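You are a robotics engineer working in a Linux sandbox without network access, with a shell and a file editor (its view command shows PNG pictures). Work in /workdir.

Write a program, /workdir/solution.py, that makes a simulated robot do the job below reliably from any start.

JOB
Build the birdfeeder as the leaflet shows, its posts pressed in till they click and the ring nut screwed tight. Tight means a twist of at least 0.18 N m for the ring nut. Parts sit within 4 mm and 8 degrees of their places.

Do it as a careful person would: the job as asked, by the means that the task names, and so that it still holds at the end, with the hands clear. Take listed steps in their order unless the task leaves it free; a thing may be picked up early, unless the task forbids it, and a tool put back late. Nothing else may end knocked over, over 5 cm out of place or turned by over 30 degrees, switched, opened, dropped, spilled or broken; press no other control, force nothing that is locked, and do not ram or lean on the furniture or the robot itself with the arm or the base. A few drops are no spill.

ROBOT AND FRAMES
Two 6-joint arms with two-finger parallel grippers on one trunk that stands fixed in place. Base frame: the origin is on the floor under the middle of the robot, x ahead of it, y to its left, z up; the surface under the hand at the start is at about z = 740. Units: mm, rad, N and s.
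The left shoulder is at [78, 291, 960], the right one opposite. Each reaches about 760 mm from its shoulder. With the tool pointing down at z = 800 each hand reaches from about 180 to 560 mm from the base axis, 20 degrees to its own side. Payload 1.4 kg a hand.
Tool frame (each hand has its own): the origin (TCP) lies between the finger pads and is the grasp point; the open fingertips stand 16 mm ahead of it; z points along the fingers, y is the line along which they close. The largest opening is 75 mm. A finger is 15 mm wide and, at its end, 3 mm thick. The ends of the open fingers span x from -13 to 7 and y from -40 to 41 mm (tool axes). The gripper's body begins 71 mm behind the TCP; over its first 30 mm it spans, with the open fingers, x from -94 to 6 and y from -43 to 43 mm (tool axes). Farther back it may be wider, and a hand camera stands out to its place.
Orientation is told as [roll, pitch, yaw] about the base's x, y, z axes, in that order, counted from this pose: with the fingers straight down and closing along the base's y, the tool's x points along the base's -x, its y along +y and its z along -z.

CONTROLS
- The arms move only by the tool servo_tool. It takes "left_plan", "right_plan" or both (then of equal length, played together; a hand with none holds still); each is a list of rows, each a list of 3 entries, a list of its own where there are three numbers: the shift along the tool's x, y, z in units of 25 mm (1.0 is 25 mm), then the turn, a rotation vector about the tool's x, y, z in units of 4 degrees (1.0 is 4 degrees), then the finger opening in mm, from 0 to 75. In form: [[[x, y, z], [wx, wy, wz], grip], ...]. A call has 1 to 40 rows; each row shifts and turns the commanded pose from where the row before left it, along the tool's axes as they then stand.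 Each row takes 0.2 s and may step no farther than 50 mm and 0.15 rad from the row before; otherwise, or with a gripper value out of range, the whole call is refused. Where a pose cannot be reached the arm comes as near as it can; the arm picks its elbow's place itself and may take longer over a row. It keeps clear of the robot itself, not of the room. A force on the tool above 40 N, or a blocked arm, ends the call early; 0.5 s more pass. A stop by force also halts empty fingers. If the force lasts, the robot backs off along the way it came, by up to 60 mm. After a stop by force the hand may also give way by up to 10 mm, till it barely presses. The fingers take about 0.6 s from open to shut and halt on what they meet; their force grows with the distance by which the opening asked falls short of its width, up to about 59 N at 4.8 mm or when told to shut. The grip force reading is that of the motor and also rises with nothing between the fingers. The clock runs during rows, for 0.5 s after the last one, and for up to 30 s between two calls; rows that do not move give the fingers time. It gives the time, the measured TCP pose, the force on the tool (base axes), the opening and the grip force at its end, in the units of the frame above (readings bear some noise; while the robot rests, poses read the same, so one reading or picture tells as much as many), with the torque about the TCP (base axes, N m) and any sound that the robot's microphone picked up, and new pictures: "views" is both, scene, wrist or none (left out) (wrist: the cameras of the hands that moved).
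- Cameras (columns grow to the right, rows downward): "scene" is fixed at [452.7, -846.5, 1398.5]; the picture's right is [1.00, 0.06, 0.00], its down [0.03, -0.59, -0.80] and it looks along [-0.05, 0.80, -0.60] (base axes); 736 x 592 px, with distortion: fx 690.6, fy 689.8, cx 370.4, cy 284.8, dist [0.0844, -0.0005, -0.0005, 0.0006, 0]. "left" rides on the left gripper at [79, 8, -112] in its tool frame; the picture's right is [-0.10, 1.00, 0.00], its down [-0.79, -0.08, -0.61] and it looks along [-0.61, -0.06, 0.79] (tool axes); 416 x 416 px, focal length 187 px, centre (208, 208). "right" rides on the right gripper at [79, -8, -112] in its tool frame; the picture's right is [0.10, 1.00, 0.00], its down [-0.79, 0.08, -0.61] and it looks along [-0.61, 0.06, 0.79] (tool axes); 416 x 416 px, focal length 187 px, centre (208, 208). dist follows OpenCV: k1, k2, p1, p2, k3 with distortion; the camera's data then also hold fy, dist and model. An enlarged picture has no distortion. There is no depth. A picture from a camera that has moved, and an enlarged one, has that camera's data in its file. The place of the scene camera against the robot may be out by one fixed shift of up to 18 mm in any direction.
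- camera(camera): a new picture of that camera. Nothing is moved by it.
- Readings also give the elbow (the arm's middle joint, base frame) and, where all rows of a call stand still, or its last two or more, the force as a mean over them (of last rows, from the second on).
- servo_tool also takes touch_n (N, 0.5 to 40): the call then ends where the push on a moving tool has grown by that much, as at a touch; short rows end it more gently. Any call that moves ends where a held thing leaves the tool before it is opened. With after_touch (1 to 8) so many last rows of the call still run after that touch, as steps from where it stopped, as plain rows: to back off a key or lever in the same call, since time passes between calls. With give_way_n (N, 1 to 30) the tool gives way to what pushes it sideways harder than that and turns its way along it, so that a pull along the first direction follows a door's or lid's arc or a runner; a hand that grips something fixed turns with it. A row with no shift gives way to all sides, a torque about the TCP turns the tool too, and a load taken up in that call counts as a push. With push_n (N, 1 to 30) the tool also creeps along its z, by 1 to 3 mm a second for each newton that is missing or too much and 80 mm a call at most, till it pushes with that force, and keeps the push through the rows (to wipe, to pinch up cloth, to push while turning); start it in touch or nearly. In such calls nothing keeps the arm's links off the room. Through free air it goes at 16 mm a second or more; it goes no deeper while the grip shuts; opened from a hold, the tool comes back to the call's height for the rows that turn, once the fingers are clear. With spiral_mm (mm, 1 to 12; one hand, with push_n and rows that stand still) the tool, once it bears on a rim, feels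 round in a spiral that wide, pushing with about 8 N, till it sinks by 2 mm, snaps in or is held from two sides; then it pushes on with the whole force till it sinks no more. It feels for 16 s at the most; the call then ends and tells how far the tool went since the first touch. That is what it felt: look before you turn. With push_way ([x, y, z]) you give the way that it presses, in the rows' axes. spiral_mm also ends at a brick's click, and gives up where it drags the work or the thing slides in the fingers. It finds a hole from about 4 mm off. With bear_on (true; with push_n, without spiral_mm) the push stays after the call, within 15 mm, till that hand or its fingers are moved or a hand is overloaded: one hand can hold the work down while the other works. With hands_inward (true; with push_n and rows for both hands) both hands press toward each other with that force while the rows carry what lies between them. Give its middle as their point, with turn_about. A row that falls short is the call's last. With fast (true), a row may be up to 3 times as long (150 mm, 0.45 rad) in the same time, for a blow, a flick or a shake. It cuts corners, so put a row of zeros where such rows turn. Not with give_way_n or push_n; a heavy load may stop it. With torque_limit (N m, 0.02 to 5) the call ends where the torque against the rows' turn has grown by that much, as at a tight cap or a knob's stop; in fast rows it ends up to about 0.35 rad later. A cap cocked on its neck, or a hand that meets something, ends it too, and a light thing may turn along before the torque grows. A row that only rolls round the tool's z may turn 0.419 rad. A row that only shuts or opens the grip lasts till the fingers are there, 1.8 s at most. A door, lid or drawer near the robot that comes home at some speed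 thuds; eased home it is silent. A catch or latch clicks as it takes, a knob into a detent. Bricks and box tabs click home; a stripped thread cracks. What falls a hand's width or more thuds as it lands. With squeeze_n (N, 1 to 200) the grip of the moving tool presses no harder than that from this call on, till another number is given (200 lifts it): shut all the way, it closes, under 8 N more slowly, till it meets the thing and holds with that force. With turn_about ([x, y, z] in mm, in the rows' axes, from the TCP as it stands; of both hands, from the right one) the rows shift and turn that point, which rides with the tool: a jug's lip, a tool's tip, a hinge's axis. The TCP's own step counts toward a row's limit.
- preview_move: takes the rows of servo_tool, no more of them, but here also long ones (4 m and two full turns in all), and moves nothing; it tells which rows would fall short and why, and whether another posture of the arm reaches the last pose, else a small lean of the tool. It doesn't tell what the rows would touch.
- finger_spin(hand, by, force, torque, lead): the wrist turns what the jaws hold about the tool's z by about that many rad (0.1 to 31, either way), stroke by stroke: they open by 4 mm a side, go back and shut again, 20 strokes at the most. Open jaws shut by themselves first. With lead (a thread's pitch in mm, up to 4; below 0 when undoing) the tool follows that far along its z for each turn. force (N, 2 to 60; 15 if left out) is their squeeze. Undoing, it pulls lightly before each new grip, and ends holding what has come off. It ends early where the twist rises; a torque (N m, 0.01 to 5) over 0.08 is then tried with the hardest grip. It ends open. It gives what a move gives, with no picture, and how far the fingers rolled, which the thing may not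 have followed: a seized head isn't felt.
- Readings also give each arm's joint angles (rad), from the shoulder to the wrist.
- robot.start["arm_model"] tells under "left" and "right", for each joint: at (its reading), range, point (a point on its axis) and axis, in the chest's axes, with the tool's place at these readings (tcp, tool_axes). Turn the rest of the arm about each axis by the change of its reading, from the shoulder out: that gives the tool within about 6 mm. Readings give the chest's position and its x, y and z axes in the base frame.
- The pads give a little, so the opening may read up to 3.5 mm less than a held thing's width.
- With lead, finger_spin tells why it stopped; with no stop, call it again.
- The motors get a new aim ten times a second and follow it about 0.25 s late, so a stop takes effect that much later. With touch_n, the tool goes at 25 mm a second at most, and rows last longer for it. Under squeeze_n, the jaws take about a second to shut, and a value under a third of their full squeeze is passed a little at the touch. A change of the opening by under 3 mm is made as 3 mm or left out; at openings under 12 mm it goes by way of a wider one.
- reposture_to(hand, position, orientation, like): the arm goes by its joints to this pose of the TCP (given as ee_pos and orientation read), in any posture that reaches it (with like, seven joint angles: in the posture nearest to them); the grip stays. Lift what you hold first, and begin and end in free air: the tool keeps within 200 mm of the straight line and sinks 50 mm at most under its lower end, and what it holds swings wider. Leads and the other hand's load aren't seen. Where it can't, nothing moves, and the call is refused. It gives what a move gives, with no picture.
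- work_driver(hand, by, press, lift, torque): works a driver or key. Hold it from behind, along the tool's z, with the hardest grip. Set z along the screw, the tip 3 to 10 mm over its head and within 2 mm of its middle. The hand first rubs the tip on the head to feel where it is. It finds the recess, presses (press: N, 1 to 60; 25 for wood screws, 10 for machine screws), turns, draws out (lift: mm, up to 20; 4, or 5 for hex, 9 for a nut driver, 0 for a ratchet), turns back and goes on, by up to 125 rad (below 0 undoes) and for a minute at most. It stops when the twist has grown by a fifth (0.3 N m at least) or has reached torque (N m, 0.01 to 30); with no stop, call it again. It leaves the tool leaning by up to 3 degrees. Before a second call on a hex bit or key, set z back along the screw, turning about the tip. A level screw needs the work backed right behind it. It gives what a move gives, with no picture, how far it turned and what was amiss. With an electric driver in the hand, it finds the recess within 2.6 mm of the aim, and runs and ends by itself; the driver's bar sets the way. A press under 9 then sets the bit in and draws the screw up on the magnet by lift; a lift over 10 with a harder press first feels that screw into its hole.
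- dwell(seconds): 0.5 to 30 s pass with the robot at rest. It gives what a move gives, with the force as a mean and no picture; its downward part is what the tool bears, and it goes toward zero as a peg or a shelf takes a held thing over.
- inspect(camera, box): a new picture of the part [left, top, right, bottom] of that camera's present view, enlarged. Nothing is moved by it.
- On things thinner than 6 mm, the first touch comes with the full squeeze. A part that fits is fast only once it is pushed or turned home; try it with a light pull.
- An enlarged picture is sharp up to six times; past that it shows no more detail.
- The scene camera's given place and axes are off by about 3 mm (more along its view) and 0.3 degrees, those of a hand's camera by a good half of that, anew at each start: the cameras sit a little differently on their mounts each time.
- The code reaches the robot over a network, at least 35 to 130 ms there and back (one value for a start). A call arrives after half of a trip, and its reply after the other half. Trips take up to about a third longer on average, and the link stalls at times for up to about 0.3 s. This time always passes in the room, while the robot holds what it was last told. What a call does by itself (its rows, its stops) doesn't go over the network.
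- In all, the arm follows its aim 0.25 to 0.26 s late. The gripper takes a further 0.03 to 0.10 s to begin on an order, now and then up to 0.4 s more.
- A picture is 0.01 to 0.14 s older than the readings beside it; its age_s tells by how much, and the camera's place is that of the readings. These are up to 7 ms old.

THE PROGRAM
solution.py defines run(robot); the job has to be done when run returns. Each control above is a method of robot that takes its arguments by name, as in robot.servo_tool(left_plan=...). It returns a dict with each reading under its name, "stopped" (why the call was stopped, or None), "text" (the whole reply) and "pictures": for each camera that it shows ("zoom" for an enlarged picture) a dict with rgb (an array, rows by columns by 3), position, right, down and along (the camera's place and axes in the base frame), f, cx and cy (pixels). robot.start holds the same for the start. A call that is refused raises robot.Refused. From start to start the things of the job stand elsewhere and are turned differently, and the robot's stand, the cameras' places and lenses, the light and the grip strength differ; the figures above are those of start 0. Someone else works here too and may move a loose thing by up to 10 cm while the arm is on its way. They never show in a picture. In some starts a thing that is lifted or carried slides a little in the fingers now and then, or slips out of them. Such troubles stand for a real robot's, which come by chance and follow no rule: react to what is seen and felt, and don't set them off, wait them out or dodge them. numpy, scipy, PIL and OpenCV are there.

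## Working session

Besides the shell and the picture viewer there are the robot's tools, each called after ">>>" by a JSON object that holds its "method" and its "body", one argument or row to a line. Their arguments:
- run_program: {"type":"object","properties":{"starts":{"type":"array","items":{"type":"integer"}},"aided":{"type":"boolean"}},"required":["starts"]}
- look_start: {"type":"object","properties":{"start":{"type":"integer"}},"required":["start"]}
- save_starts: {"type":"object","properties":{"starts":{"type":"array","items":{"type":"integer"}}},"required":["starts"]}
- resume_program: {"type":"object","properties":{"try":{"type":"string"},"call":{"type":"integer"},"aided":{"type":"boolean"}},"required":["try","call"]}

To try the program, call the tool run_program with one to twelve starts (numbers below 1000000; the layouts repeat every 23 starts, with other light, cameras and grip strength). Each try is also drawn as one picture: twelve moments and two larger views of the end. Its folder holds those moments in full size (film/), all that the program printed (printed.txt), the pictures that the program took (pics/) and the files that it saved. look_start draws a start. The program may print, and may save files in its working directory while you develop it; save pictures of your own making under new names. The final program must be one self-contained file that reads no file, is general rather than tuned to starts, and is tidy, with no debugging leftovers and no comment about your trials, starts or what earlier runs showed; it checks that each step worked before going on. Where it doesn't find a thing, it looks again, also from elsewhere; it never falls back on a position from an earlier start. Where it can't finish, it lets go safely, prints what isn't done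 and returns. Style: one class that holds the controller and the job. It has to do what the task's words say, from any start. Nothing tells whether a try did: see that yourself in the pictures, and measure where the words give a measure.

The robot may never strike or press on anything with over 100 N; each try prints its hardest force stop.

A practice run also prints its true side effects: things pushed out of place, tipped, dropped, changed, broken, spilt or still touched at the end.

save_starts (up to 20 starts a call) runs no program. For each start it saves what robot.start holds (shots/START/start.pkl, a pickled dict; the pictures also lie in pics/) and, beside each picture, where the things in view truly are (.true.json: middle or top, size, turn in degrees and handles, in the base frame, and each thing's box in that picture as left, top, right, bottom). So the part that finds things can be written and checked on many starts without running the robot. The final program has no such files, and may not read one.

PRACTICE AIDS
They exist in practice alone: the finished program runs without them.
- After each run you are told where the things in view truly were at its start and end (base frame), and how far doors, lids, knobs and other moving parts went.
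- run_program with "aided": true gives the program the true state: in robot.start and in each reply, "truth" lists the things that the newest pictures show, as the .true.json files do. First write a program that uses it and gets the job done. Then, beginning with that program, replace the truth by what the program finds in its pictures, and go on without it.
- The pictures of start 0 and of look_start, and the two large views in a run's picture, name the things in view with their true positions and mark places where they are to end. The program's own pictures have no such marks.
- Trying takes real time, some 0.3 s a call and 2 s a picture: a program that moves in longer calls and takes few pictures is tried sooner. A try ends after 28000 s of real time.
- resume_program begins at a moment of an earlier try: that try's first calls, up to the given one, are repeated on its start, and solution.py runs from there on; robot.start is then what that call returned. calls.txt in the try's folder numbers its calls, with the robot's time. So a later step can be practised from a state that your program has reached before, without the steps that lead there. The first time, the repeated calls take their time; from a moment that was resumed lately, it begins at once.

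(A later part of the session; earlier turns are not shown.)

```bash
cd /workdir && cat src/d_plan.py src/b_models.py
```

```text
# ---------------------------------------------------------------- planning

HOVER, STROKE_OPENING, TWIST = 50, 50.0, 0.36
PAD = np.array(list(product(np.linspace(-6, 7, 14), np.linspace(-6, 16, 23))))
ROUND = radians(np.arange(0, 360, 15))
TILTS = radians([-35, -25, -12, 0, 12, 24, 35, 45, 55, 65, 78, 90])


def pinch(point, headings, width, depth, cost=0.0, lean=0.0, slope=0.0):
    """Ways to close the fingers on a point of a part, along lines with these headings and this slope.
    Fingers that come with a lean roll the part square to themselves."""
    return [Record(point=np.array(point, float), width=width, depth=depth, cost=cost, lean=lean,
                   across=unit(np.array([cos(a), sin(a), slope]))) for a in headings]


def kind_of(pinches, turns, mouth, clear=0.0, drop=0.0, throat=4.0):
    """How a part is held, and the turns that leave it alike. Heights above its seat: where it meets
    its guide, where it is clear of the feeder, and from where it may slide home by itself."""
    return Record(pinches=sum(pinches, []), turns=about(2, np.array(turns)), mouth=mouth,
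                  clear=max(clear, mouth), drop=drop, inside=mouth - throat)


QUARTERS, HALVES, ACROSS = ROUND[::6], ROUND[::12], ROUND[6::12]
SEAT = Record(cone=FLOOR, post=FLOOR, pane=FLOOR + 15, cup=FLOOR, perch=FLOOR, frame=FLOOR + POST_SHOULDER,
              roof=FLOOR + POST_SHOULDER + 6, washer=206.5, nut=217.2)
WASHER_TOP = SEAT.washer + 5
CROWN = joined(shape_of(lathe(0, 0, SEAT.washer, ROD_TOP, 2.9, 2.9, 14)), (SHAPES['roof'], shift(z=SEAT.roof)))
CAPPED_CROWN = joined(CROWN, (SHAPES['washer'], shift(z=SEAT.washer)))
KINDS = {
    'cone': kind_of([pinch((0, 0, 34.5), ROUND, 18, 7)], ROUND, ROD_TOP - SEAT.cone, drop=130),
    'post': kind_of([pinch((0, 0, 112), QUARTERS, 18, 13), pinch((0, 0, 131.3), ROUND, 10, 4.6, 3)],
                    QUARTERS, SOCKET_TOP - SEAT.post),
    'pane': kind_of([pinch((x, 0, 96), ACROSS, 3, 12, abs(x) / 20) for x in (-28, -14, 0, 14, 28)]
                    + [pinch((x, 0, z), ACROSS, 3, 12, 3) for x in (-28, 28) for z in (66, 81)], HALVES,
                    FLOOR + POST_TOP - SEAT.pane, drop=70, throat=14.5),
    'cup': kind_of([pinch((0, 0, 25), ROUND, 39, 5)], ROUND, RIM - SEAT.cup, throat=12),
    'perch': kind_of([pinch((x, 0, 36), ACROSS, 12, 8, abs(x) / 20 + 12 * abs(sin(2 * lean)), lean)
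                      for x in (-40, -20, 0, 20, 40) for lean in radians([0, 14, -14, 28, -28])],
                     HALVES, RIM - SEAT.perch),
    'frame': kind_of([pinch((44.5 * cos(a) - x * sin(a), 44.5 * sin(a) + x * cos(a), 6), HALVES + a, 29, 5,
                            abs(x) / 10) for a in QUARTERS for x in (-14, 0, 14)],
                     QUARTERS, POST_TOP - POST_SHOULDER, ROD_TOP - SEAT.frame),
    'roof': kind_of([pinch((0, 0, 56.5), ROUND, 29, 9)], QUARTERS, ROD_TOP - SEAT.roof, throat=12),
    'washer': kind_of([pinch((0, 0, 2.5), ROUND, 26, 2.5)], ROUND, ROD_TOP - SEAT.washer),
    'nut': kind_of([pinch((0, 0, 28 + 3 * sin(a) ** 2), [a], 6.2 + 22.6 * abs(cos(a)), 6) for a in ROUND]
                   + [pinch((0, 0, EYE), HALVES, 28.8, 6, 12 * abs(slope), slope=slope) for slope in (-0.6, -0.3, 0.3, 0.6)],
                   ROUND, ROD_TOP - SEAT.nut, throat=3),
}


def seats(kind):
    """Where the parts of a kind belong, in the base's frame."""
    places = {'post': [about(2, a) @ shift(45, 45) for a in QUARTERS],
              'pane': [about(2, a) @ shift(0, 45) for a in QUARTERS],
              'perch': [about(2, a) @ shift(0, 107) for a in QUARTERS],
              'cup': [shift(79 * k, -79) for k in SIGNS]}.get(kind, [np.eye(4)])
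    return [place @ shift(z=getattr(SEAT, kind)) for place in places]


def pad_poses(below, above):
    """Tool poses, one for each tilt, whose pads reach so far below the origin and lie evenly about it."""
    frames = about(1, pi - TILTS)
    ahead, up = (frames[:, k, (0, 2)] @ PAD.T for k in (0, 2))
    lowest = up.min(1)
    touching = up <= lowest[:, None] + below + above
    return shift(-(ahead * touching).sum(1) / touching.sum(1), 0, -lowest - below) @ frames


def ways_to_take(kind, where):
    """Tool poses for taking a part that lies at where, with the fingertips kept above the table,
    and the grips that come of them; both in the part's frame."""
    rows = []
    for way in KINDS[kind].pinches:
        point, across = carry(where, way.point), where[:3, :3] @ way.across
        if abs(across[2]) < 0.135:
            tools = pad_poses(min(way.depth, point[2] - TABLE - 0.8), way.depth)
            square_on = inv(where) @ shift(*point) @ about(2, np.arctan2(-across[0], across[1]))
            rows += zip(square_on @ about(0, way.lean) @ tools, square_on @ tools,
                        [way.width] * len(TILTS), way.cost + np.abs(TILTS - 0.15) * 2)
    if not rows:
        raise RuntimeError('the %s lies so that it cannot be gripped' % kind)
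    return Record(**dict(zip(('picks', 'grips', 'widths', 'costs'), map(np.array, zip(*rows)))))


def clearance(balls, obstacles, enough=30.0):
    """For each set of balls, how near it comes to the table or to a (shape, pose) obstacle."""
    points, radii = balls[..., :3].reshape(-1, 3), balls[..., 3].ravel()
    room = np.minimum(points[:, 2] - radii - TABLE + np.where(radii < 5, 10, 0), enough)
    for shape, where in obstacles:
        reach = np.abs(where[:3, :3]) @ (shape.high - shape.low) / 2 + enough
        near = np.arange(len(points))
        for axis, middle in zip((1, 0, 2), carry(where, shape.middle)[[1, 0, 2]]):
            near = near[np.abs(points[near, axis] - middle) < reach[axis] + radii[near]]
        if len(near):
            room[near] = np.minimum(room[near], distance(shape, carry(inv(where), points[near])) - radii[near])
    return room.reshape(balls.shape[:-1]).min(-1)


def merit(model, tools, openings, obstacles, enough=7.0):
    """How well the arm can stand at tool poses: up to enough, and -inf where it can't."""
    rows = np.c_[tools.reshape(-1, 16), np.broadcast_to(openings, tools.shape[:-2]).ravel()]
    joints = joints_for(model, tools.reshape(-1, 4, 4))
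    spare, out = leeway(joints), np.full(len(rows), -np.inf)
    usable = np.flatnonzero(spare > 0.09)
    _, first, same = np.unique(np.round(rows[usable] @ np.sqrt(np.arange(2, 19)), 5),
                               return_index=True, return_inverse=True)
    first = usable[first]
    for opening in np.unique(rows[first, 16]):
        chosen = first[rows[first, 16] == opening]
        for part in np.array_split(chosen, len(chosen) // 300 + 1):
            out[part] = clearance(arm_balls(model, joints[part], hand_balls(model.side, opening)), obstacles, enough)
    out[usable] = out[first][same]
    stretch = np.maximum(norm(rows[:, (3, 7)] - model.root[:2, 3], axis=1) - 400, 0)
    out = np.where(out > 1, out - 16 * np.maximum(0.3 - spare, 0) - 0.012 * stretch, -np.inf)
    return out.reshape(tools.shape[:-2])


def opening_for(width):
    return np.clip(width + 12.0, 25, 75)


def headroom(kind, where, tools):
    """How far tool poses must be raised for the fingertips to be clear above the part."""
    tips = carry(tools, [(7, 0, 16), (-6, 0, 16)])[..., 2].min(-1)
    return carry(where, np.vstack(hulls(SHAPES[kind])))[:, 2].max() + 7 - tips


def pick_merits(model, ways, kind, where, obstacles):
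    """How well the arm can take a part that lies at where, and lift it, in each of the ways."""
    tools, openings = where @ ways.picks, opening_for(ways.widths)
    value = merit(model, tools, openings, obstacles + [(SHAPES[kind], where)], 4) + 3
    for heights in np.linspace(0, np.maximum(headroom(kind, where, tools) + 15, HOVER), 4):
        good = np.isfinite(value)
        value[good] = np.minimum(value[good], merit(model, (shift(z=heights) @ tools)[good], openings[good], obstacles))
    eyes = (shift(z=HOVER) @ tools @ shift(79, 0, -112))[:, :3, 3]
    return value - ways.costs - 6 * hidden(CHEST, carry(where, SHAPES[kind].middle), eyes, 8)


def place_merits(model, grips, widths, goals, obstacles, kind=None):
    """For each grip and goal, the merit of coming down to it, and the height to let go at.
    The goals are the seats of a kind of part, or else places on the table."""
    hover, drop = (KINDS[kind].clear + 20, KINDS[kind].drop) if kind else (HOVER, 0)
    tools = goals[None] @ grips[:, None]
    openings = np.broadcast_to(widths[:, None] + 7.0, tools.shape[:2])
    value = np.full(tools.shape[:2], np.inf)
    best, release = -value, np.zeros_like(value)
    for height in np.linspace(hover, 0, int(hover // 14) + 2):
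        good = value > -np.inf
        value[good] = np.minimum(value[good], merit(model, shift(z=height) @ tools[good], openings[good], obstacles))
        if height <= drop:
            better = value - height / 10 > best
            best[better], release[better] = value[better] - height / 10, height
    return best, release


def widest_stroke(model, foot, obstacles):
    """The worth of the best clockwise stroke round the ring of the nut on the rod, and its tool poses from the nut's foot."""
    tools = yaws(360, 5)[::-1, None] @ shift(z=EYE) @ pad_poses(8, 8)
    value = np.minimum(*(merit(model, shift(*foot + (0, 0, z)) @ tools, STROKE_OPENING, obstacles) for z in (0, 8)))
    value = np.minimum.accumulate([np.roll(value, -k, 0) for k in range(31)]) + np.arange(31)[:, None, None]
    length, first, tilt = np.unravel_index(value.argmax(), value.shape)
    return value.max(), np.roll(tools[:, tilt], -first, 0)[:length + 1]


def route(model, start, goal, tool_balls, obstacles, random):
    """Corner points of a way through the joints' space that keeps clear of things, or None."""
    def room(joints):
        return clearance(arm_balls(model, joints, tool_balls), obstacles, 16)

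    ends = np.array([start, goal])
    at_ends = room(ends)

    def clear(joints):
        away = norm((joints[:, None] - ends) * LEVERS, axis=2)
        return room(joints) >= np.minimum((at_ends - 1 + 0.12 * away).min(1), 15)

    def passable(a, b):
        return clear(np.linspace(a, b, int(norm((b - a) * LEVERS) / 9) + 2)).all()

    if passable(start, goal):
        return ends
    tools = links(model, ends)[3]
    nodes = [ends] + [joints_for(model, away) for step in (25, 60, 110, 170)
                      for away in (shift(z=step) @ tools, tools @ shift(z=-step))]
    for count, spread in ((0, 0), (20, 60), (60, 100), (150, 150)):
        between = start + np.outer(random.uniform(-0.2, 1.2, count).clip(0, 1), goal - start) - (0, 0.25, 0.15, 0, 0, 0)
        nodes.append(between + random.normal(size=(count, 6)) * spread / np.maximum(LEVERS, 300))
        points = np.vstack(nodes)[2:].clip(LOW + 0.09, HIGH - 0.09)
        points = np.vstack([ends, points[clear(points)]])
        cost = norm((points[:, None] - points) * LEVERS, axis=2) + 20
        proven = set()
        for _ in range(250):
            before = dijkstra(cost, indices=1, return_predecessors=True)[1]
            way = [0]
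            while way[-1] > 1 or way == [0]:
                way.append(before[way[-1]])
            if way[-1] < 0:
                break
            for edge in zip(way, way[1:]):
                if edge not in proven and not passable(*points[list(edge)]):
                    cost[edge] = cost[edge[::-1]] = np.inf
                    cost[list(edge)] += 10
                    break
                proven.add(edge)
            else:
                return points[way]
    return None


# ---------------------------------------------------------------- shapes

SIGNS = (-1, 1)
CORNERS = list(product(SIGNS, SIGNS))


def line(start, end, count, radius=0.0, core=0.0):
    """Samples of a sharp edge or, given a radius, of a bar that is rounded about a square core."""
    start, end = np.array(start, float), np.array(end, float)
    return [('edges', (*point, *unit(end - start), radius, core))
            for point in np.linspace(start, end, count + 2)[1:-1]]


def circle(x, y, z, r, count):
    return [('edges', (x + r * cos(a), y + r * sin(a), z, -sin(a), cos(a), 0, 0, 0))
            for a in np.arange(count) * 2 * pi / count]


def square(x, y, z, half, count):
    return sum((line((x - half, y + k * half, z), (x + half, y + k * half, z), count)
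                + line((x + k * half, y - half, z), (x + k * half, y + half, z), count)
                for k in SIGNS), [])


def risers(x, y, foot, top, half_x, half_y, count):
    return sum((line((x + i * half_x, y + j * half_y, foot), (x + i * half_x, y + j * half_y, top), count)
                for i, j in CORNERS), [])


def block(x, y, foot, top, half_x, half_y):
    return [('blocks', (x, y, (foot + top) / 2, half_x, half_y, (top - foot) / 2))]


def lathe(x, y, foot, top, foot_r, top_r, count=0):
    """A solid of revolution, with so many samples on each side of its outline."""
    slope = (top_r - foot_r) / (top - foot)
    return [('lathes', (x, y, foot, top, foot_r, slope))] + [
        ('flanks', (x, y, z, foot_r + slope * (z - foot), slope, k))
        for z in np.linspace(foot, top, count + 2)[1:-1] for k in SIGNS]


def shape_of(*pieces):
    """Collects edges for fitting pictures and solids for hiding and for collisions."""
    rows = sum(pieces, [])
    shape = Record(**{name: np.array([row for kind, row in rows if kind == name], float).reshape(-1, width)
                      for name, width in (('edges', 8), ('flanks', 6), ('blocks', 6), ('lathes', 6))})
    bounds = [(b[:3], b[3:]) for b in shape.blocks]
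    for x, y, foot, top, r, slope in shape.lathes:
        r = max(r, r + slope * (top - foot))
        bounds.append((np.array([x, y, (foot + top) / 2]), np.array([r, r, (top - foot) / 2])))
    shape.low = np.min([middle - half for middle, half in bounds], 0)
    shape.high = np.max([middle + half for middle, half in bounds], 0)
    shape.middle = (shape.low + shape.high) / 2
    return shape


def joined(shape, *others):
    """One shape made of this one and of others, given as (shape, pose), that stand square on it."""
    pieces = []
    for part, where in ((shape, np.eye(4)),) + others:
        turn = where[:3, :3]
        pieces += [('edges', (*carry(where, e[:3]), *turn @ e[3:6], *e[6:])) for e in part.edges]
        pieces += [('flanks', (*carry(where, f[:3]), *f[3:])) for f in part.flanks]
        pieces += [('blocks', (*carry(where, b[:3]), *np.abs(turn) @ b[3:])) for b in part.blocks]
        pieces += [('lathes', (*carry(where, c[:3]), c[3] + where[2, 3], *c[4:])) for c in part.lathes]
    return shape_of(pieces)


def hulls(shape):
    """Corner points of each of the shape's solids."""
    angles = np.arange(12) * pi / 6
    return [b[:3] + b[3:] * list(product(SIGNS, repeat=3)) for b in shape.blocks] + [
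        np.vstack([np.c_[x + radius * cos(angles), y + radius * sin(angles), np.full(12, z)]
                   for z, radius in ((foot, r), (top, r + slope * (top - foot)))])
        for x, y, foot, top, r, slope in shape.lathes]


def balls_of(shape):
    """Balls that cover the shape, for when it is carried."""
    pitch = np.clip(np.prod(np.sort(shape.high - shape.low)[1:]) ** 0.5 / 7, 9, 24)
    counts = np.ceil((shape.high - shape.low) / pitch).astype(int)
    cell = (shape.high - shape.low) / counts
    points = shape.low + cell * (np.indices(counts).reshape(3, -1).T + 0.5)
    points = points[distance(shape, points) < 0.45 * pitch]
    return np.c_[points, np.full(len(points), 0.6 * cell.max())]


def distance(shape, points):
    """Signed distance from points in the shape's frame to its solids."""
    def outside(parts):
        return norm(np.maximum(parts, 0), axis=-1) + np.minimum(parts.max(-1), 0)

    p = points[:, None]
    x, y, foot, top, r, slope = shape.lathes.T
    wall = (np.hypot(p[..., 0] - x, p[..., 1] - y) - r
            - slope * (np.clip(p[..., 2], foot, top) - foot)) / np.hypot(1, slope)
    ends = np.maximum(foot - p[..., 2], p[..., 2] - top)
    return np.c_[outside(np.abs(p - shape.blocks[:, :3]) - shape.blocks[:, 3:]),
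                 outside(np.stack([wall, ends], -1))].min(1)


FLOOR, RIM, SOCKET_TOP, RING_TOP, ROD_TOP = 8.5, 24.0, 21.9, 16.1, 222.0
POST_SHOULDER, POST_TOP, PANE_TOP, EYE = 125.7, 136.0, 108.0, 28.35


def base_shape():
    pieces = [square(0, 0, RIM, 115, 36), square(0, 0, RIM, 99, 30), square(0, 0, 0.8, 115, 12),
              risers(0, 0, 0, RIM, 115, 115, 4), block(0, 0, 0, FLOOR, 115, 115),
              lathe(0, 0, FLOOR, 180, 2.95, 2.95, 28), lathe(0, 0, 180, ROD_TOP, 2.95, 2.95, 24),
              circle(0, 0, ROD_TOP, 2.7, 8)]
    for k in SIGNS:
        pieces += [block(107 * k, 0, 0, RIM, 8, 115), block(0, 107 * k, 0, RIM, 115, 8),
                   circle(79 * k, -79, RING_TOP, 21.4, 24), circle(79 * k, -79, RING_TOP, 18.4, 24),
                   circle(79 * k, -79, FLOOR, 21.4, 12), lathe(79 * k, -79, FLOOR, RING_TOP, 21.4, 21.4)]
    for i, j in CORNERS:
        x, y = 45 * i, 45 * j
        pieces += [square(x, y, SOCKET_TOP, 13.4, 7), square(x, y, SOCKET_TOP, 9.4, 5),
                   square(x, y, FLOOR, 13.4, 4), risers(x, y, FLOOR, SOCKET_TOP, 13.4, 13.4, 3),
                   block(x, y, 0, SOCKET_TOP, 13.4, 13.4),
                   circle(35 * i, 107 * j, RIM, 3.3, 8), circle(107 * j, 35 * i, RIM, 3.3, 8)]
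    return shape_of(*pieces)


def post_shape(half=8.85, groove=2.05):
    pieces = [risers(0, 0, 1, POST_SHOULDER, half, half, 24), square(0, 0, 0, half, 5),
              risers(0, 0, 15, POST_SHOULDER, groove, half, 14),
              risers(0, 0, 15, POST_SHOULDER, half, groove, 14), block(0, 0, 0, POST_SHOULDER, half, half),
              lathe(0, 0, POST_SHOULDER, POST_TOP, 5, 5, 3), circle(0, 0, POST_TOP, 4.5, 16)]
    for i, j in CORNERS:
        corner = (i * half, j * half, POST_SHOULDER)
        pieces += [line((i * groove, j * half, POST_SHOULDER), corner, 3),
                   line((i * half, j * groove, POST_SHOULDER), corner, 3)]
    return shape_of(*pieces)


def pane_shape(half=39.2, thick=1.4):
    return shape_of(block(0, 0, 0, PANE_TOP, half, thick), risers(0, 0, 0, PANE_TOP, half, thick, 22),
                    *(line((-half, k * thick, z), (half, k * thick, z), 18)
                      for k in SIGNS for z in (0, PANE_TOP)))


def perch_shape(half=52, thick=6, edge=4, bar=36.1, leg=3):
    core, end = thick - edge, half - thick
    pieces = [block(0, 0, bar - thick, bar + thick, end, core), block(0, 0, bar - core, bar + core, end, thick),
              block(0, 0, bar - 4.3, bar + 4.3, half - 2, 4.3), line((-end, 0, bar), (end, 0, bar), 30, edge, core)]
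    for k in SIGNS:
        pieces += [lathe(35 * k, 0, 0, bar - thick, leg, leg, 9), circle(35 * k, 0, 0, leg, 10),
                   line((k * end, -core, bar), (k * end, core, bar), 3, edge, core),
                   line((k * end, 0, bar - core), (k * end, 0, bar + core), 3, edge, core)]
    return shape_of(*pieces)


def frame_shape(outer=59, inner=30.1, top=12):
    middle, half = (outer + inner) / 2, (outer - inner) / 2
    return shape_of(risers(0, 0, 0, top, outer, outer, 3),
                    *(square(0, 0, z, outer, 24) + square(0, 0, z, inner, 12) for z in (0.3, top)),
                    *(block(k * middle, 0, 0, top, half, outer) + block(0, k * middle, 0, top, outer, half)
                      for k in SIGNS),
                    *(circle(45 * i, 45 * j, top, 5.5, 14) for i, j in CORNERS))


def roof_shape(half=85, brim=6, eaves=11, knob=14.9, neck=46.2, top=66.3):
    steps = [(z, half + (knob - half) * (z - eaves) / (neck - eaves)) for z in (eaves, 22, 34)]
    return shape_of(square(0, 0, brim, half, 30), square(0, 0, eaves, half, 30),
                    *(block(0, 0, brim, z, a, a) for z, a in steps), lathe(0, 0, eaves, neck, half, knob),
                    block(0, 0, 0, brim, 29, 29), lathe(0, 0, neck, top, knob, knob, 8),
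                    circle(0, 0, top, knob, 30), circle(0, 0, top, 3.5, 16), circle(0, 0, neck, knob, 12))


def cup_shape(foot=16, rim=20, inner=18, top=26):
    return shape_of(circle(0, 0, top, rim, 40), circle(0, 0, top, inner, 30), circle(0, 0, 0, foot, 30),
                    lathe(0, 0, 0, top, foot, rim, 8))


def barrel_pieces(radius=8.87, length=14.3):
    return [lathe(0, 0, 0, length, radius, radius, 9), lathe(0, 0, length, length + 3, radius, radius - 3, 1),
            circle(0, 0, 0, radius, 28), circle(0, 0, length, radius, 12), circle(0, 0, 0, 3.9, 10)]


def nut_shape(eye=EYE, ring=11.63, wire=3.2):
    pieces = barrel_pieces()
    for a in np.arange(32) * pi / 16:
        x, z = ring * cos(a), eye + ring * sin(a)
        pieces += [[('edges', (x, 0, z, -sin(a), 0, cos(a), wire, 0))]]
    for a in np.arange(12) * pi / 6:
        z = eye + ring * sin(a)
        pieces += [block(ring * cos(a), 0, z - 2, z + 2, 2, wire - 0.5)]
    return shape_of(*pieces)


def rack_shape(near=-233, far=26, half=135, top=18):
    corners = [(near, -half), (far, -half), (far, half), (near, half)]
    return shape_of(block((near + far) / 2, 0, 0, top, (far - near) / 2, half),
                    *(circle(x, y, top, 3.3, 6) for x in (-211, -161) for y in (-105, -35, 35, 105)),
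                    *(line((*corners[k - 1], z), (*corners[k], z), 30) for k in range(4) for z in (0.5, top)))


def fingers_shape(opening):
    pieces = [block(-44, 0, -86, -62, 50, 46)]
    for k in SIGNS:
        tip, heel, root, crest, knee, top = ((x, k * (opening / 2 + y), z) for x, y, z in (
            (5.7, 0.2, 14.6), (-7.3, 0.2, 14.6), (-44.4, 2, -28.1),
            (5.7, 2.9, 13.6), (5.6, 7.6, -12.1), (5.6, 23.7, -50.1)))
        pieces += [line(tip, heel, 6), line(heel, root, 20), line(crest, knee, 14), line(knee, top, 20),
                   line(tip, (*crest[:2], tip[2]), 3)]
    return shape_of(*pieces)


SHAPES = {
    'base': base_shape(), 'rack': rack_shape(), 'post': post_shape(), 'pane': pane_shape(),
    'perch': perch_shape(), 'frame': frame_shape(), 'roof': roof_shape(), 'nut': nut_shape(), 'cup': cup_shape(),
    'cone': shape_of(circle(0, 0, 0, 30, 40), circle(0, 0, 2.85, 30, 40), circle(0, 0, 42, 9, 24),
                     circle(0, 0, 42, 3.66, 16), lathe(0, 0, 0, 2.85, 30, 30),
                     lathe(0, 0, 2.85, 26, 30, 9, 10), lathe(0, 0, 26, 42, 9, 9, 8)),
    'washer': shape_of(circle(0, 0, 5, 13, 40), circle(0, 0, 0, 13, 40), circle(0, 0, 5, 3.54, 20),
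                       lathe(0, 0, 0, 5, 13, 13, 2)),
}
BARREL = shape_of(*barrel_pieces())
CHEST = shape_of(block(0, 0, 770, 872, 168, 470), block(-60, 0, 870, 1900, 110, 90), block(0, 0, 1400, 1900, 200, 200),
                 *(lathe(60, 300 * k, 850, 1000, 75, 75) for k in SIGNS))
LEAFLET = shape_of(block(800, 0, TABLE, 880, 190, 350), block(830, 0, TABLE, 1020, 150, 350))
UNSEEN = {'base': shape_of(block(560, 0, TABLE, TABLE + ROD_TOP, 280, 280)),
          'rack': shape_of(block(550, 0, TABLE, TABLE + POST_TOP, 300, 700))}
RACK_PLACES = {'post': [shift(0, y, 4) for y in (105, 35, -35, -105)],
               'pane': [shift(x, y, 4) @ about(2, pi / 2) for x in (-109, -57) for y in (62, -62)]}
FULL_RACK = joined(SHAPES['rack'], *((SHAPES[kind], place) for kind in RACK_PLACES for place in RACK_PLACES[kind]))

COUNTS = {'base': 1, 'rack': 1, 'roof': 1, 'frame': 1, 'cone': 1, 'cup': 2, 'perch': 4, 'washer': 1, 'nut': 1}


def yaws(span, pitch):
    return about(2, radians(np.arange(0, span, pitch)))


def attitudes(kind):
    """The ways in which a loose thing may rest on the table, each with the turns that differ."""
    if kind == 'nut':
        rests = [shift(z=z) @ about(0, lean) @ about(2, roll) @ shift(z=-18) for z, lean, roll
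                 in ((8.7, pi / 2, -0.5), (8.7, pi / 2, 0), (8.7, pi / 2, 0.5), (12.4, 1.36, pi / 2))]
        return [yaws(360, 15) @ rest for rest in rests] + [yaws(180, 30)]
    if kind == 'perch':
        return [yaws(180, 10)] + [yaws(180, 10) @ shift(z=6) @ about(0, 1.49 * k) @ shift(z=-36) for k in SIGNS]
    if kind == 'rack':
        return [about(2, radians(np.arange(-30, 31, 6)))]
    return [yaws(90, 9) if kind in ('base', 'roof', 'frame') else yaws(1, 1)]


def rested(kind, where):
    """The pose raised or lowered till the thing rests on the table; the nut also tips till it lies lowest."""
    axis, pivot = unit(np.cross(where[:3, 2], (0, 0, 1))), carry(where, (0, 0, 16))
    poses = np.array([nudged(where, np.r_[0, 0, 0, axis * radians(angle)], pivot)
                      for angle in (range(-25, 26) if kind == 'nut' else [0])])
    lowest = carry(poses, np.vstack(hulls(SHAPES[kind])))[..., 2].min(1)
    return shift(z=TABLE - lowest.max()) @ poses[lowest.argmax()]


def within_reach(point):
    return 150 < point[0] < 800 and abs(point[1]) < 650
```

```bash
cd /workdir && cat src/c_vision.py; cat dev/x_job.py dev/tail.py
```

```text
# ---------------------------------------------------------------- pictures

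PICTURE = 416
NEAR, FAR = (6, 4, 3, 2, 2, 1.5), (12, 8, 6, 4, 3, 2, 2, 1.5)


def gradients(image):
    smooth = cv2.GaussianBlur(image.astype(np.float32), (0, 0), 0.8)
    return dict(dx=cv2.Scharr(smooth, -1, 1, 0) / 32, dy=cv2.Scharr(smooth, -1, 0, 1) / 32)


def view_of(picture, camera, balls):
    """A picture with its gradients, the camera's pose, and the hand's balls that may hide things."""
    return Record(rgb=picture['rgb'], f=picture['f'], centre=np.array([picture['cx'], picture['cy']]) - 0.5,
                  camera=camera, balls=balls[(balls[:, :3] - camera[:3, 3]) @ camera[:3, 2] > balls[:, 3] + 15],
                  **gradients(picture['rgb']))


def shadowless(view):
    """The view with gradients of hue alone."""
    return Record(**{**vars(view), **gradients(60 * np.diff(np.log(view.rgb + 12.0)))})


def pixels(view, points):
    local = carry(inv(view.camera), points)
    return local[..., :2] / np.maximum(local[..., 2:], 1e-3) * view.f + view.centre


def at_height(view, spots, height):
    rays = np.c_[(np.atleast_2d(spots) - view.centre) / view.f, np.ones(np.size(spots) // 2)] @ view.camera[:3, :3].T
    return view.camera[:3, 3] + rays * (height - view.camera[2, 3]) / np.minimum(rays[:, 2:], -1e-3)


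def outline(shape, eye):
    """Points and directions of the shape's edges and contours, as seen from eye."""
    points, along, radius, core = np.split(shape.edges, (3, 6, 7), axis=1)
    out = unit(np.cross(along, points - eye))
    out = radius * out + core * np.sign(out.round(3))
    bars = radius[:, 0] > 0
    x, y, z, r, slope, side = shape.flanks.T
    ratio = (r + slope * (eye[2] - z)) / np.maximum(np.hypot(eye[0] - x, eye[1] - y), 1e-6)
    angle = np.arctan2(eye[1] - y, eye[0] - x) + side * np.arccos(np.clip(ratio, -1, 1))
    rim = np.c_[x + r * cos(angle), y + r * sin(angle), z]
    up = unit(np.c_[slope * cos(angle), slope * sin(angle), np.ones(len(z))]) * (np.abs(ratio) < 1)[:, None]
    return np.vstack([points + out, (points - out)[bars], rim]), np.vstack([along, along[bars], up])


def hidden(shape, eye, points, grow=-0.15):
    """Which points the shape's solids hide from eye."""
    rays = points - eye
    rays[np.abs(rays) < 1e-9] = 1e-9
    middle, half = shape.blocks[:, None, :3], shape.blocks[:, None, 3:] + grow
    a, b = (middle - half - eye) / rays, (middle + half - eye) / rays
    enter, leave = np.minimum(a, b).max(2), np.maximum(a, b).min(2)
    out = ((enter < leave) & (enter < 1) & (leave > 0)).any(0)
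    for x, y, foot, top, r, slope in shape.lathes:
        a, b = (foot - grow - eye[2]) / rays[:, 2], (top + grow - eye[2]) / rays[:, 2]
        enter, leave = np.maximum(np.minimum(a, b), 0), np.minimum(np.maximum(a, b), 1)
        off, r, growth = eye[:2] - (x, y), r + grow + slope * (eye[2] - foot), slope * rays[:, 2]
        a, b = (rays[:, :2] ** 2).sum(1) - growth ** 2, rays[:, :2] @ off - r * growth
        t = np.array([enter, leave, np.clip(-b / np.where(np.abs(a) < 1e-9, 1e-9, a), enter, leave)])
        out |= (enter < leave) & (((a * t + 2 * b) * t).min(0) + off @ off < r * r)
    return out


def in_sight(view, points, obstacles):
    eye = view.camera[:3, 3]
    spots = pixels(view, points)
    seen = (spots > 3).all(1) & (spots < np.array(view.rgb.shape[1::-1]) - 4).all(1)
    seen &= (points - eye) @ view.camera[:3, 2] > 20
    rays, centres = unit(points - eye), view.balls[:, :3] - eye
    reach = np.minimum(rays @ centres.T, norm(points - eye, axis=1)[:, None])
    seen &= ((centres ** 2).sum(1) - reach * (2 * rays @ centres.T - reach) > (view.balls[:, 3] + 0.7) ** 2).all(1)
    for shape, where in obstacles:
        back = inv(where)
        seen[seen] = ~hidden(shape, carry(back, eye), carry(back, points[seen]), 0.3)
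    return seen


def samples(view, shape, where, obstacles=()):
    """The shape's visible edge points: in its own frame, in the picture, and their normals there."""
    eye = carry(inv(where), view.camera[:3, 3])
    points, along = outline(shape, eye)
    seen = ~hidden(shape, eye, points) & (norm(np.cross(along, unit(points - eye)), axis=1) > 0.2)
    seen[seen] = in_sight(view, carry(where, points[seen]), obstacles)
    points, along = points[seen], along[seen]
    spots = pixels(view, carry(where, points))
    along = unit(pixels(view, carry(where, points + 0.1 * along)) - spots)
    return points, spots, along[:, ::-1] * (-1, 1)


def edge_strength(view, spots, normals, taps=(0,)):
    """The colour gradient across edges, at several spots for each normal."""
    maps = [(spots + tap * normals[:, None, ::-1] * (1, -1)).astype(np.float32) for tap in taps]
    dx, dy = (sum(cv2.remap(d, m, None, cv2.INTER_LINEAR) for m in maps) for d in (view.dx, view.dy))
    nx, ny = normals.T.astype(np.float32)[:, :, None, None]
    return np.maximum(norm(dx * nx + dy * ny, axis=2) - norm(dx * ny - dy * nx, axis=2), 0) / len(taps)


def nearest_edges(view, spots, normals, reach):
    """How far along its normal each spot has an edge, and a weight for it."""
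    steps = np.arange(-reach - 1, reach + 1.01, 0.5)
    g = edge_strength(view, spots[:, None] + steps[:, None] * normals[:, None], normals, (-1.5, 0, 1.5))
    middle = g[:, 2:-2]
    peak = (middle >= g[:, 1:-3]) & (middle > g[:, 3:-1]) & (middle >= g[:, :-4]) & (middle >= g[:, 4:])
    score = peak * middle / (middle + 8) * np.exp(-(steps[2:-2] / reach) ** 2)
    k, rows = score.argmax(1) + 2, np.arange(len(spots))
    a, b, c = g[rows, k - 2], g[rows, k], g[rows, k + 2]
    offset = steps[k] + np.clip(0.5 * (a - c) / np.minimum(a - 2 * b + c, -1e-6), -0.5, 0.5)
    return offset, (score.max(1) > 0) * b * b / (b * b + 16)


def best_slide(view, spots, normals, reach):
    """The shift in the picture that lays the spots on edges best, and how well."""
    pick = np.linspace(0, len(spots) - 1, min(len(spots), 150)).astype(int)
    steps = np.linspace(-reach, reach, 2 * int(min(reach / 1.5, 20)) + 1)
    grid = np.stack(np.meshgrid(steps, steps), -1).reshape(-1, 2)
    g = edge_strength(view, spots[pick, None] + grid, normals[pick])
    score = (g / (g + 6)).mean(0) * np.exp(-0.15 * (grid ** 2).sum(1) / reach ** 2)
    return grid[score.argmax()], score.max()


def fit(views, shape, start, spread, obstacles=(), search=0, anchor=None, reaches=NEAR, where=None):
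    """Fits the shape's pose to the edges in the views.

    spread is how far its anchor point is expected to lie from start: mm along and degrees about
    the outer axes. The result's quality is the share of the edge points in view that were found.
    """
    anchor = shape.middle if anchor is None else anchor
    prior = np.diag(np.r_[spread[:3], radians(spread[3:])] ** -2.0)
    where, first = start if where is None else where, carry(start, anchor)
    for reach in reaches:
        found = []
        for view in views:
            points, spots, normals = samples(view, shape, where, obstacles)
            if len(points) > 5:
                spots = spots + (best_slide(view, spots, normals, search)[0] if search else 0)
                offset, weight = nearest_edges(view, spots, normals, reach)
                found.append((view, points, spots + offset[:, None] * normals, normals, weight))
        if not found:
            return Record(pose=start, quality=0.0, count=0, seen=0)
        for scale in (0.6 * reach + search, 0.45 * reach, 0.3 * reach, 0.3 * reach):
            pivot = carry(where, anchor)
            information, good = prior.copy(), []
            pull = -prior @ np.r_[pivot - first, turn_of(where @ inv(start))]
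            for view, points, targets, normals, weight in found:
                world = carry(where, points)
                local = carry(inv(view.camera), world)
                flat = local[:, :2] / local[:, 2:]
                miss = ((targets - flat * view.f - view.centre) * normals).sum(1)
                slope = np.c_[normals, -(normals * flat).sum(1)] * view.f / local[:, 2:] @ view.camera[:3, :3].T
                slope = np.c_[slope, np.cross(world - pivot, slope)]
                trust = weight / (1 + (miss / scale) ** 2) ** 2
                information += slope.T @ (slope * trust[:, None])
                pull += slope.T @ (trust * miss)
                good += list((np.abs(miss) < 1.2) & (weight > 0.2))
            where = nudged(where, np.linalg.solve(information, pull), pivot)
        search = 0
    return Record(pose=where, quality=np.mean(good), count=sum(good), seen=len(good))


def locate(views, shape, start, spread, obstacles, anchor, slide, enough=0.8, plane=(0, 1)):
    """Fits from beginnings up to slide mm off along two outer axes, till a fit is good enough."""
    scale = views[0].f / norm(views[0].camera[:3, 3] - carry(start, anchor))
    best = fit(views, shape, start, spread, obstacles, slide * scale, anchor, FAR)
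    count = int(np.clip((slide * scale / 9) ** 2, 4, 36))
    for k in range(count):
        if best.quality > enough:
            break
        step = np.r_[0, 0, 0, radians(spread[3:]) * sin(k * np.array([1.7, 2.9, 4.1]))]
        step[list(plane)] = np.array([cos(2.4 * k), sin(2.4 * k)]) * slide * np.sqrt(k / count)
        found = fit(views, shape, start, spread, obstacles, min(3 * scale, 12), anchor, FAR,
                    nudged(start, step, carry(start, anchor)))
        best = max(best, found, key=lambda result: result.count * result.quality)
    return best


CALIBRATION_SPREAD = np.r_[[12] * 3, [0.7] * 2, 0.8, 1, 1, [2.5] * 3, 0.1, 0.15, 0.5, [0.4] * 3, radians([0.2] * 3)]


def level(where):
    return shift(*where[:2, 3], TABLE) @ about(2, yaw_of(where))


def calibration(side, mount, sightings, datum=None):
    """The arm model and camera mount that explain the sightings, and each sighting's miss in mm.

    A sighting holds the joint readings, the pose of a landmark on the table as the camera saw it
    there, the landmark's number, and how many mm it may be out. datum is the first landmark's pose, if known.
    """
    reads, seen, marks, spreads = (np.array(column) for column in zip(*sightings))
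    marks = np.unique(marks, return_inverse=True)[1]
    as_read = links(arm_model(side), reads)[3]
    first = (as_read @ mount @ seen)[np.unique(marks, return_index=True)[1]]

    def unpacked(values):
        return arm_model(side, values), nudged(mount, values[14:20], np.zeros(3))

    def misses(values):
        model, camera = unpacked(values)
        x, y, yaw = values[20:].reshape(-1, 3)[marks].T
        tools, where = links(model, reads)[3], shift(x, y, TABLE) @ about(2, yaw)
        error = where @ inv(tools @ camera @ seen)
        middle = (tools[..., 3] + where[..., 3])[..., None] / 2
        return np.c_[(error @ middle - middle)[:, :3, 0], turn_of(error) * 200], (tools - as_read)[:, :3, 3].mean(0)

    def costs(values):
        miss, drift = misses(values)
        tie = [] if datum is None else gap(datum, shift(*values[20:22]) @ about(2, values[22]))[[0, 1, 5]] * (2, 2, 400)
        return np.r_[(miss / spreads[:, None]).ravel(), drift / 4, tie, values[:20] / CALIBRATION_SPREAD]

    start = np.r_[np.zeros(20), np.ravel([(*where[:2, 3], yaw_of(where)) for where in first])]
    values = least_squares(costs, start, method='lm').x
    return *unpacked(values), np.abs(misses(values)[0]).max(1)


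def tints(view):
    """Per pixel: the logarithms of red over green, green over blue, and green; and whether the table may show."""
    size = len(view.rgb)
    x, y, _ = at_height(view, np.indices((size, size))[::-1].reshape(2, -1).T, TABLE).T.reshape(3, size, size)
    free = np.ones((size, size), np.uint8)
    depth = (view.balls[:, :3] - view.camera[:3, 3]) @ view.camera[:3, 2]
    for spot, radius, far in zip(pixels(view, view.balls[:, :3]), view.balls[:, 3], depth):
        cv2.circle(free, tuple(int(c) for c in spot), int(1.15 * (radius + 3) * view.f / far), 0, -1)
    red, green, blue = np.moveaxis(np.log(cv2.GaussianBlur(view.rgb.astype(np.float32), (0, 0), 0.7) + 6), 2, 0)
    return np.dstack([red - green, green - blue, green]), (free > 0) & (x > 100) & (x < 950) & (np.abs(y) < 750)


def table_tint(view):
    tint, free = tints(view)
    table = tint[free]
    table = table[table[:, 2] >= np.median(table[:, 2])]
    return np.median(table[table[:, 1] <= np.percentile(table[:, 1], 70), :2], axis=0)


def colours(view, table):
    """Masks of the parts' colours, judged against the table's tint, and of where the table may show."""
    tint, free = tints(view)
    a, b, green = np.moveaxis(tint - (*table, 0), 2, 0)
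    width = int(60 * view.f / max(view.camera[2, 3] - TABLE, 100)) | 1
    shade = green - cv2.morphologyEx(green, cv2.MORPH_CLOSE, np.ones((width, width), np.uint8))
    verdant, wood = a < -0.15, (a > 0.18) & (a < 0.55) & (b > 0.05) & (b < 0.55)
    amber = (a > 0.2) & (a < 0.7) & (b > 0.3)
    masks = dict(base=wood | verdant | amber, frame=wood, post=wood, pane=amber, rack=wood | amber, roof=verdant,
                 perch=verdant, cup=binary_fill_holes(a > 0.48),
                 cone=(b > 0.45) & (a > 0) & (a < 0.33) & (b > 2.5 * a),
                 nut=(a > -0.08) & (a < 0.45) & (b > 1.2 * a) & (b - 0.3 * shade > 0.22) & (b > 0.03),
                 washer=(shade < -0.5) & (np.abs(a) < 0.15) & (b < 0.06))
    return {kind: mask & free for kind, mask in masks.items()}, free


def silhouette(view, solids, where, border):
    """The outline of the solids filled in, with a margin round it, and its corner in the picture."""
    polygons = [pixels(view, carry(where, corners)).clip(-400, 800) for corners in solids]
    every = np.vstack(polygons)
    corner = np.floor(every.min(0)).astype(int) - border
    canvas = np.zeros((np.ceil(every.max(0)).astype(int) + border + 1 - corner)[::-1], np.uint8)
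    for polygon in polygons:
        cv2.fillConvexPoly(canvas, cv2.convexHull(np.round((polygon - corner) * 8).astype(np.int32)), 1, 8, 3)
    return canvas, corner


def likeness(view, mask, free, solids, where, reach):
    """Slides the solids' silhouette over the mask. Returns the best score and the pose there."""
    inside, corner = silhouette(view, solids, where, 6)
    around = cv2.dilate(inside, np.ones((11, 11), np.uint8)) - cv2.dilate(inside, np.ones((3, 3), np.uint8))
    size = (inside.shape[1] + 2 * reach, inside.shape[0] + 2 * reach)
    cut = np.array([[1, 0, reach - corner[0]], [0, 1, reach - corner[1]]], float)
    mask, free = (cv2.warpAffine(image, cut, size) for image in (mask, free))
    inside, around = (np.float32(image / max(image.sum(), 1)) for image in (inside, around))
    score = (cv2.matchTemplate(mask, 1.3 * inside - around, cv2.TM_CCORR)
             - 0.3 * cv2.matchTemplate(free, inside, cv2.TM_CCORR))
    _, best, _, spot = cv2.minMaxLoc(score)
    middle = carry(where, np.vstack(solids).mean(0))
    return best, shift(*(at_height(view, pixels(view, middle) + spot - reach, middle[2])[0] - middle)) @ where


def guesses(view, mask, free, solids, attitudes):
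    """For each patch of the mask, the poses on the table that would explain it, the best first."""
    corners = np.vstack(solids)
    size = np.ptp(corners, axis=0).max()
    count, _, stats, centres = cv2.connectedComponentsWithStats(
        cv2.morphologyEx(mask.astype(np.uint8), cv2.MORPH_CLOSE, np.ones((3, 3), np.uint8)))
    out = []
    for (_, _, width, height, area), centre in zip(stats[1:], centres[1:]):
        scale = view.f / ((at_height(view, centre, TABLE)[0] - view.camera[:3, 3]) @ view.camera[:3, 2])
        if area < 12 or not 0.5 < max(width, height) / (size * scale) < 5:
            continue
        shrink = min(1.0, 48 / (size * scale))
        small = Record(camera=view.camera, f=view.f * shrink, centre=(view.centre + 0.5) * shrink - 0.5)
        images = [cv2.resize(np.float32(image), None, fx=shrink, fy=shrink, interpolation=cv2.INTER_AREA)
                  for image in (mask, free)]
        options = []
        for family in attitudes:
            tries = []
            for attitude in family:
                middle = carry(attitude, corners.mean(0)) + (0, 0, TABLE)
                where = shift(*(at_height(view, centre, middle[2])[0] - middle)) @ shift(z=TABLE) @ attitude
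                for reach in (int(max(width, height) * shrink / 2) + 4, 5, 2):
                    score, where = likeness(small, *images, solids, where, reach)
                tries.append(Record(score=score, pose=where))
            options.append(max(tries, key=lambda option: option.score))
        out.append(sorted(options, key=lambda option: -option.score))
    return sorted(out, key=lambda options: -options[0].score)


def placed(b,r,p,holder):
    kind=p.thing.kind; thing=p.thing
    if holder:
        for arm in ([p.arm]+([b.other(p.arm)] if p.eye is not None else [])):
            pts=carry(thing.pose,np.vstack(hulls(SHAPES[kind]))); pts=np.vstack([pts+14*np.array(c) for c in product(SIGNS,repeat=3)])
            v=b.look(arm,pts); obs=[o for o in b.standing(thing)]
            if arm is not p.arm: v.camera=b.base.pose@p.eye
            r=_locate([v],SHAPES[kind],thing.pose,(2,2,2,1,1,1),obs,SHAPES[kind].middle,3)
            log('  placed',kind,'own' if arm is p.arm else 'side','q%.2f'%r.quality,r.count,g6(thing.pose,r.pose)); keep(v,kind,SHAPES[kind],r,obs,'placed')
    checkpoint('placed '+kind)
_ti=Builder.install
def install(b,kind):
    b.p=None; return _ti(b,kind)
Builder.install=install
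_take=Builder.take
def take(b,p): b.p=p; return _take(b,p)
Builder.take=take
wrap('let_go',placed); wrap('line_up',lambda b,r,p:checkpoint('lined '+p.thing.kind)); wrap('install'); wrap('screw'); wrap('plan_relay')
_rec=Builder.recover
def recover(b):
    checkpoint('trouble'); b.trouble=getattr(b,'trouble',0)+1
    for a in b.arms: b.look(a)
    log('TROUBLE',[(t['name'],t['centre'],t.get('tilt')) for t in DEV.proxy.truth or [] if b.task and b.task.thing.kind in t['name']]); _rec(b)
Builder.recover=recover
wrap('nut_height',lambda b,r,*a:log('  h %.2f'%r))
def run(robot):
    b,resumed=begin(robot)
    try:
        if not resumed: b.persist(b.survey); checkpoint('survey')
        for kind in KINDS:
            while b.vacant(kind): b.persist(b.install,kind)
        b.persist(b.screw,b.all_of('nut')[0])
        for arm in b.arms: b.persist(b.park,arm)
        log('DONE'); print('DONE')
    except Exception: log(traceback.format_exc()); print('EXC'); checkpoint('exc')

# ================= dev =================
import pickle, time, os, traceback, sys
np.set_printoptions(precision=2,suppress=True,linewidth=170)
T0=time.time()
DEV=Record(b=None,proxy=None,views=[],moves=[])
def log(*a):
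    with open('log.txt','a') as f: print('[%d %.0fs %.0fw]'%(DEV.proxy.n,DEV.b.reading['t'],time.time()-T0) if DEV.b else '',*a,file=f)
def draw(v,items,scale=1,obstacles=()):
    im=cv2.resize(v.rgb[...,::-1],None,fx=scale,fy=scale,interpolation=cv2.INTER_CUBIC)
    for sh,T in items:
        P,uv,n=samples(v,sh,T,obstacles)
        if not len(P): continue
        d,w=nearest_edges(v,uv,n,2)
        for p,dd,ww in zip((uv+0.5)*scale-0.5,d,w):
            cv2.circle(im,tuple(np.round(p*16).astype(int).tolist()),14,(255,255,0) if abs(dd)<1.2 and ww>0.2 else (255,0,255),-1,cv2.LINE_AA,4)
    return im
def ty(T):
    z=T[:3,2]; y=T[:3,1]; yaw=np.arctan2(-y[0],y[1]); return '%d/%d/%d'%(np.degrees(yaw),np.degrees(np.arctan2(z[0]*cos(yaw)+z[1]*sin(yaw),-z[2])),np.degrees(np.arcsin(y[2])))
def g6(a,b): 
    g=gap(a,b); return np.r_[g[:3],np.degrees(g[3:])]
def p6(T): return np.r_[T[:3,3],np.degrees(turn_of(T))].round(1)
class Proxy:
    def __init__(s,robot,n=0): s._r=robot; s.n=n; s.start=robot.start; s.Refused=robot.Refused; s.truth=robot.start.get('truth')
    def __getattr__(s,name):
        f=getattr(s._r,name)
        def call(**k):
            s.n+=1; r=f(**k)
            if r.get('truth'): s.truth=r['truth']
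            if name not in('inspect','camera'):
                extra=[l for l in r['text'].split('\n') if l.split(':')[0].strip() not in r and l.strip()]
                snd={k2:v for k2,v in r.items() if (not k2.startswith(('left','right','chest','t','pictures')) or 'reach' in k2 or 'slip' in k2 or 'slid' in k2) and v}
                snd={k2:v for k2,v in snd.items() if not k2.startswith(('stopped in','hardest','stops so'))}
                if snd or extra: log('   reply',str(snd)[:260],extra)
                DEV.moves.append(dict(n=s.n,name=name,k=k,aims=[a.aim for a in DEV.b.arms],r={a:b for a,b in r.items() if a not in('pictures','text','truth')}))
            return r
        return call
_fit=fit; _locate=locate
def locate(views,shape,start,spread,obstacles=(),*a,**k):
    r=_locate(views,shape,start,spread,obstacles,*a,**k); kind=([n for n,s in SHAPES.items() if np.allclose(s.low,shape.low)]+['barrel' if shape is BARREL else 'capped' if shape is CAPPED_CROWN else 'crown'])[0]; who=sys._getframe(1).f_code.co_name
    if who not in('<genexpr>','<listcomp>'):
        log('  fit',who,kind,'q%.2f'%r.quality,r.count,g6(start,r.pose)); [keep(v,kind,shape,r,obstacles,who,i) for i,v in enumerate(views)]
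    return r
def keep(v,kind,shape,r,obstacles,who,i=0):
    os.makedirs('v',exist_ok=True); name='v/%04d_%s_%s_%d'%(DEV.proxy.n,who,kind,i)
    while os.path.exists(name+'.jpg'): name+='b'
    cv2.imwrite(name+'.jpg',draw(v,[(shape,r.pose)],1,obstacles))
    pickle.dump(dict(png=cv2.imencode('.png',v.rgb)[1],f=v.f,centre=v.centre,camera=v.camera,balls=v.balls,pose=r.pose,quality=r.quality,count=r.count,kind=kind,things=[(t.kind,t.pose) for t in DEV.b.things if t.grip is None],obstacles=[([n for n,s in SHAPES.items() if s is o][0],w) for o,w in obstacles if any(s is o for s in SHAPES.values())]),open(name+'.pkl','wb'))
def checkpoint(tag=''):
    b=DEV.b; os.makedirs('state',exist_ok=True); log('CHECKPOINT',tag)
    pickle.dump(({k:v for k,v in b.__dict__.items() if k not in('robot','reading')},{k:v for k,v in b.reading.items() if k!='pictures'},DEV.proxy.start),open('state/%d.pkl'%DEV.proxy.n,'wb'))
    pickle.dump(DEV.moves,open('moves.pkl','wb'))
    print(DEV.proxy.n,b.reading['t'],*b.reading['left_ee_pos'],*b.reading['right_ee_pos'],file=open('state/index.txt','a'))
def begin(robot):
    DEV.proxy=Proxy(robot)
    if robot.start['t']>0.01:
        def far(l):
            v=[float(x) for x in l.split()[1:]]; return abs(v[0]-robot.start['t'])+norm(np.r_[robot.start['left_ee_pos'],robot.start['right_ee_pos']]-v[1:])
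        import glob
        _,folder,n=min(((far(l),f.split('/')[3],l.split()[0]) for f in sorted(glob.glob('/workdir/runs/*/state/index.txt'))[::-1] for l in open(f)),key=lambda x:x[0])
        state,reading,start=pickle.load(open('/workdir/runs/%s/state/%s.pkl'%(folder,n),'rb'))
        b=Builder.__new__(Builder); b.__dict__.update(state); b.robot=DEV.proxy; b.reading={**reading,**{k:v for k,v in robot.start.items() if k in reading}}; DEV.proxy.start=start; DEV.proxy.n=int(n); DEV.b=b
        log('resumed',folder,n,reading['t'],[g6(pose(reading[a.name+'_ee_pos']),pose(b.reading[a.name+'_ee_pos']))[:3] for a in b.arms])
        return b,True
    DEV.b=Builder(DEV.proxy); return DEV.b,False
def wrap(name,after=None):
    f=getattr(Builder,name)
    def g(self,*a,**k):
        log(name,*[getattr(x,'name',None) or getattr(x,'kind',None) or (x if isinstance(x,(str,int,float)) or (isinstance(x,list) and len(x) and isinstance(x[0],str)) else p6(x) if getattr(x,'shape',0)==(4,4) else '') for x in a])
        try: r=f(self,*a,**k)
        except RuntimeError as e: log(name,'RAISED',e); raise
        if after: after(self,r,*a)
        return r
    setattr(Builder,name,g)
_identify=Builder.identify
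def identify(self,arm,kind,rough):
    got=[]; global fit; f=fit
    def spy(*a,**k): r=_fit(*a,**k); got.append((r,a[0][0])); return r
    fit=spy
    try: r=_identify(self,arm,kind,rough)
    finally: fit=f
    if got:
        x,v=max(got,key=lambda g:g[0].count*g[0].quality**2+1000*hasattr(g[0],'score')); keep(v,kind,FULL_RACK if kind=='rack' else SHAPES[kind],x,self.standing(),'id')
        log('  identify',kind,'OK' if r else 'no','s%.2f/%.2f q%.2f'%(rough[0].score,getattr(x,'score',-1),x.quality),x.count,p6(x.pose))
    else: log('  identify',kind,'nothing',p6(rough[0].pose))
    return r
Builder.identify=identify
for name in ('scan','search','calibrate','refind'): wrap(name)
NO_REFIND=True

def after_plan(b,r,*a):
    if r.value==-np.inf: return log('  no plan')
    log('  plan',r.arm.name,'v%.1f'%r.value,r.thing.pose[:2,3],ty(r.thing.pose@r.pick),'->',r.place[:2,3],ty(b.base.pose@r.place@r.grip),'rel',r.release,'grip',r.grip[:3,3])
wrap('plan',after_plan)
wrap('take',lambda b,r,p:log('  held',b.width(p.arm),g6(inv(p.grip),inv(p.thing.grip))))
wrap('line_up',lambda b,r,p:log('  offset',b.offset(p)))

def st(b,p,tag):
    arm=p.arm
    log(tag,b.offset(p),'rot',g6(b.goal(p,0),b.tool(arm))[3:],'F',b.reading[arm.name+'_contact_force'],'lag',(arm.aim-arm.read)[:3,3],'w',b.width(arm))
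def spy(name):
    f=getattr(Builder,name)
    def g(self,arm,*a,**k):
        r=f(self,arm,*a,**k); p=getattr(self,'p',None)
        if p and p.arm is arm and arm.load is p.thing and norm(self.offset(p)[:2])<30: st(self,p,'    '+name+'<'+sys._getframe(1).f_code.co_name)
        return r
    setattr(Builder,name,g)
for name in ('creep','glide','step'): spy(name)
for name in ('enter','lower','press','let_go','set_down'): wrap(name,lambda b,r,*p:log('  ->',r))
wrap('watch',lambda b,r,p,g:log('  eye',(b.base.pose@p.eye)[:3,3]-(b.base.pose@p.place)[:3,3],ty(b.tool(b.other(p.arm)))))
wrap('measure_load',lambda b,r,p:st(b,p,'  seen %s'%r))
```

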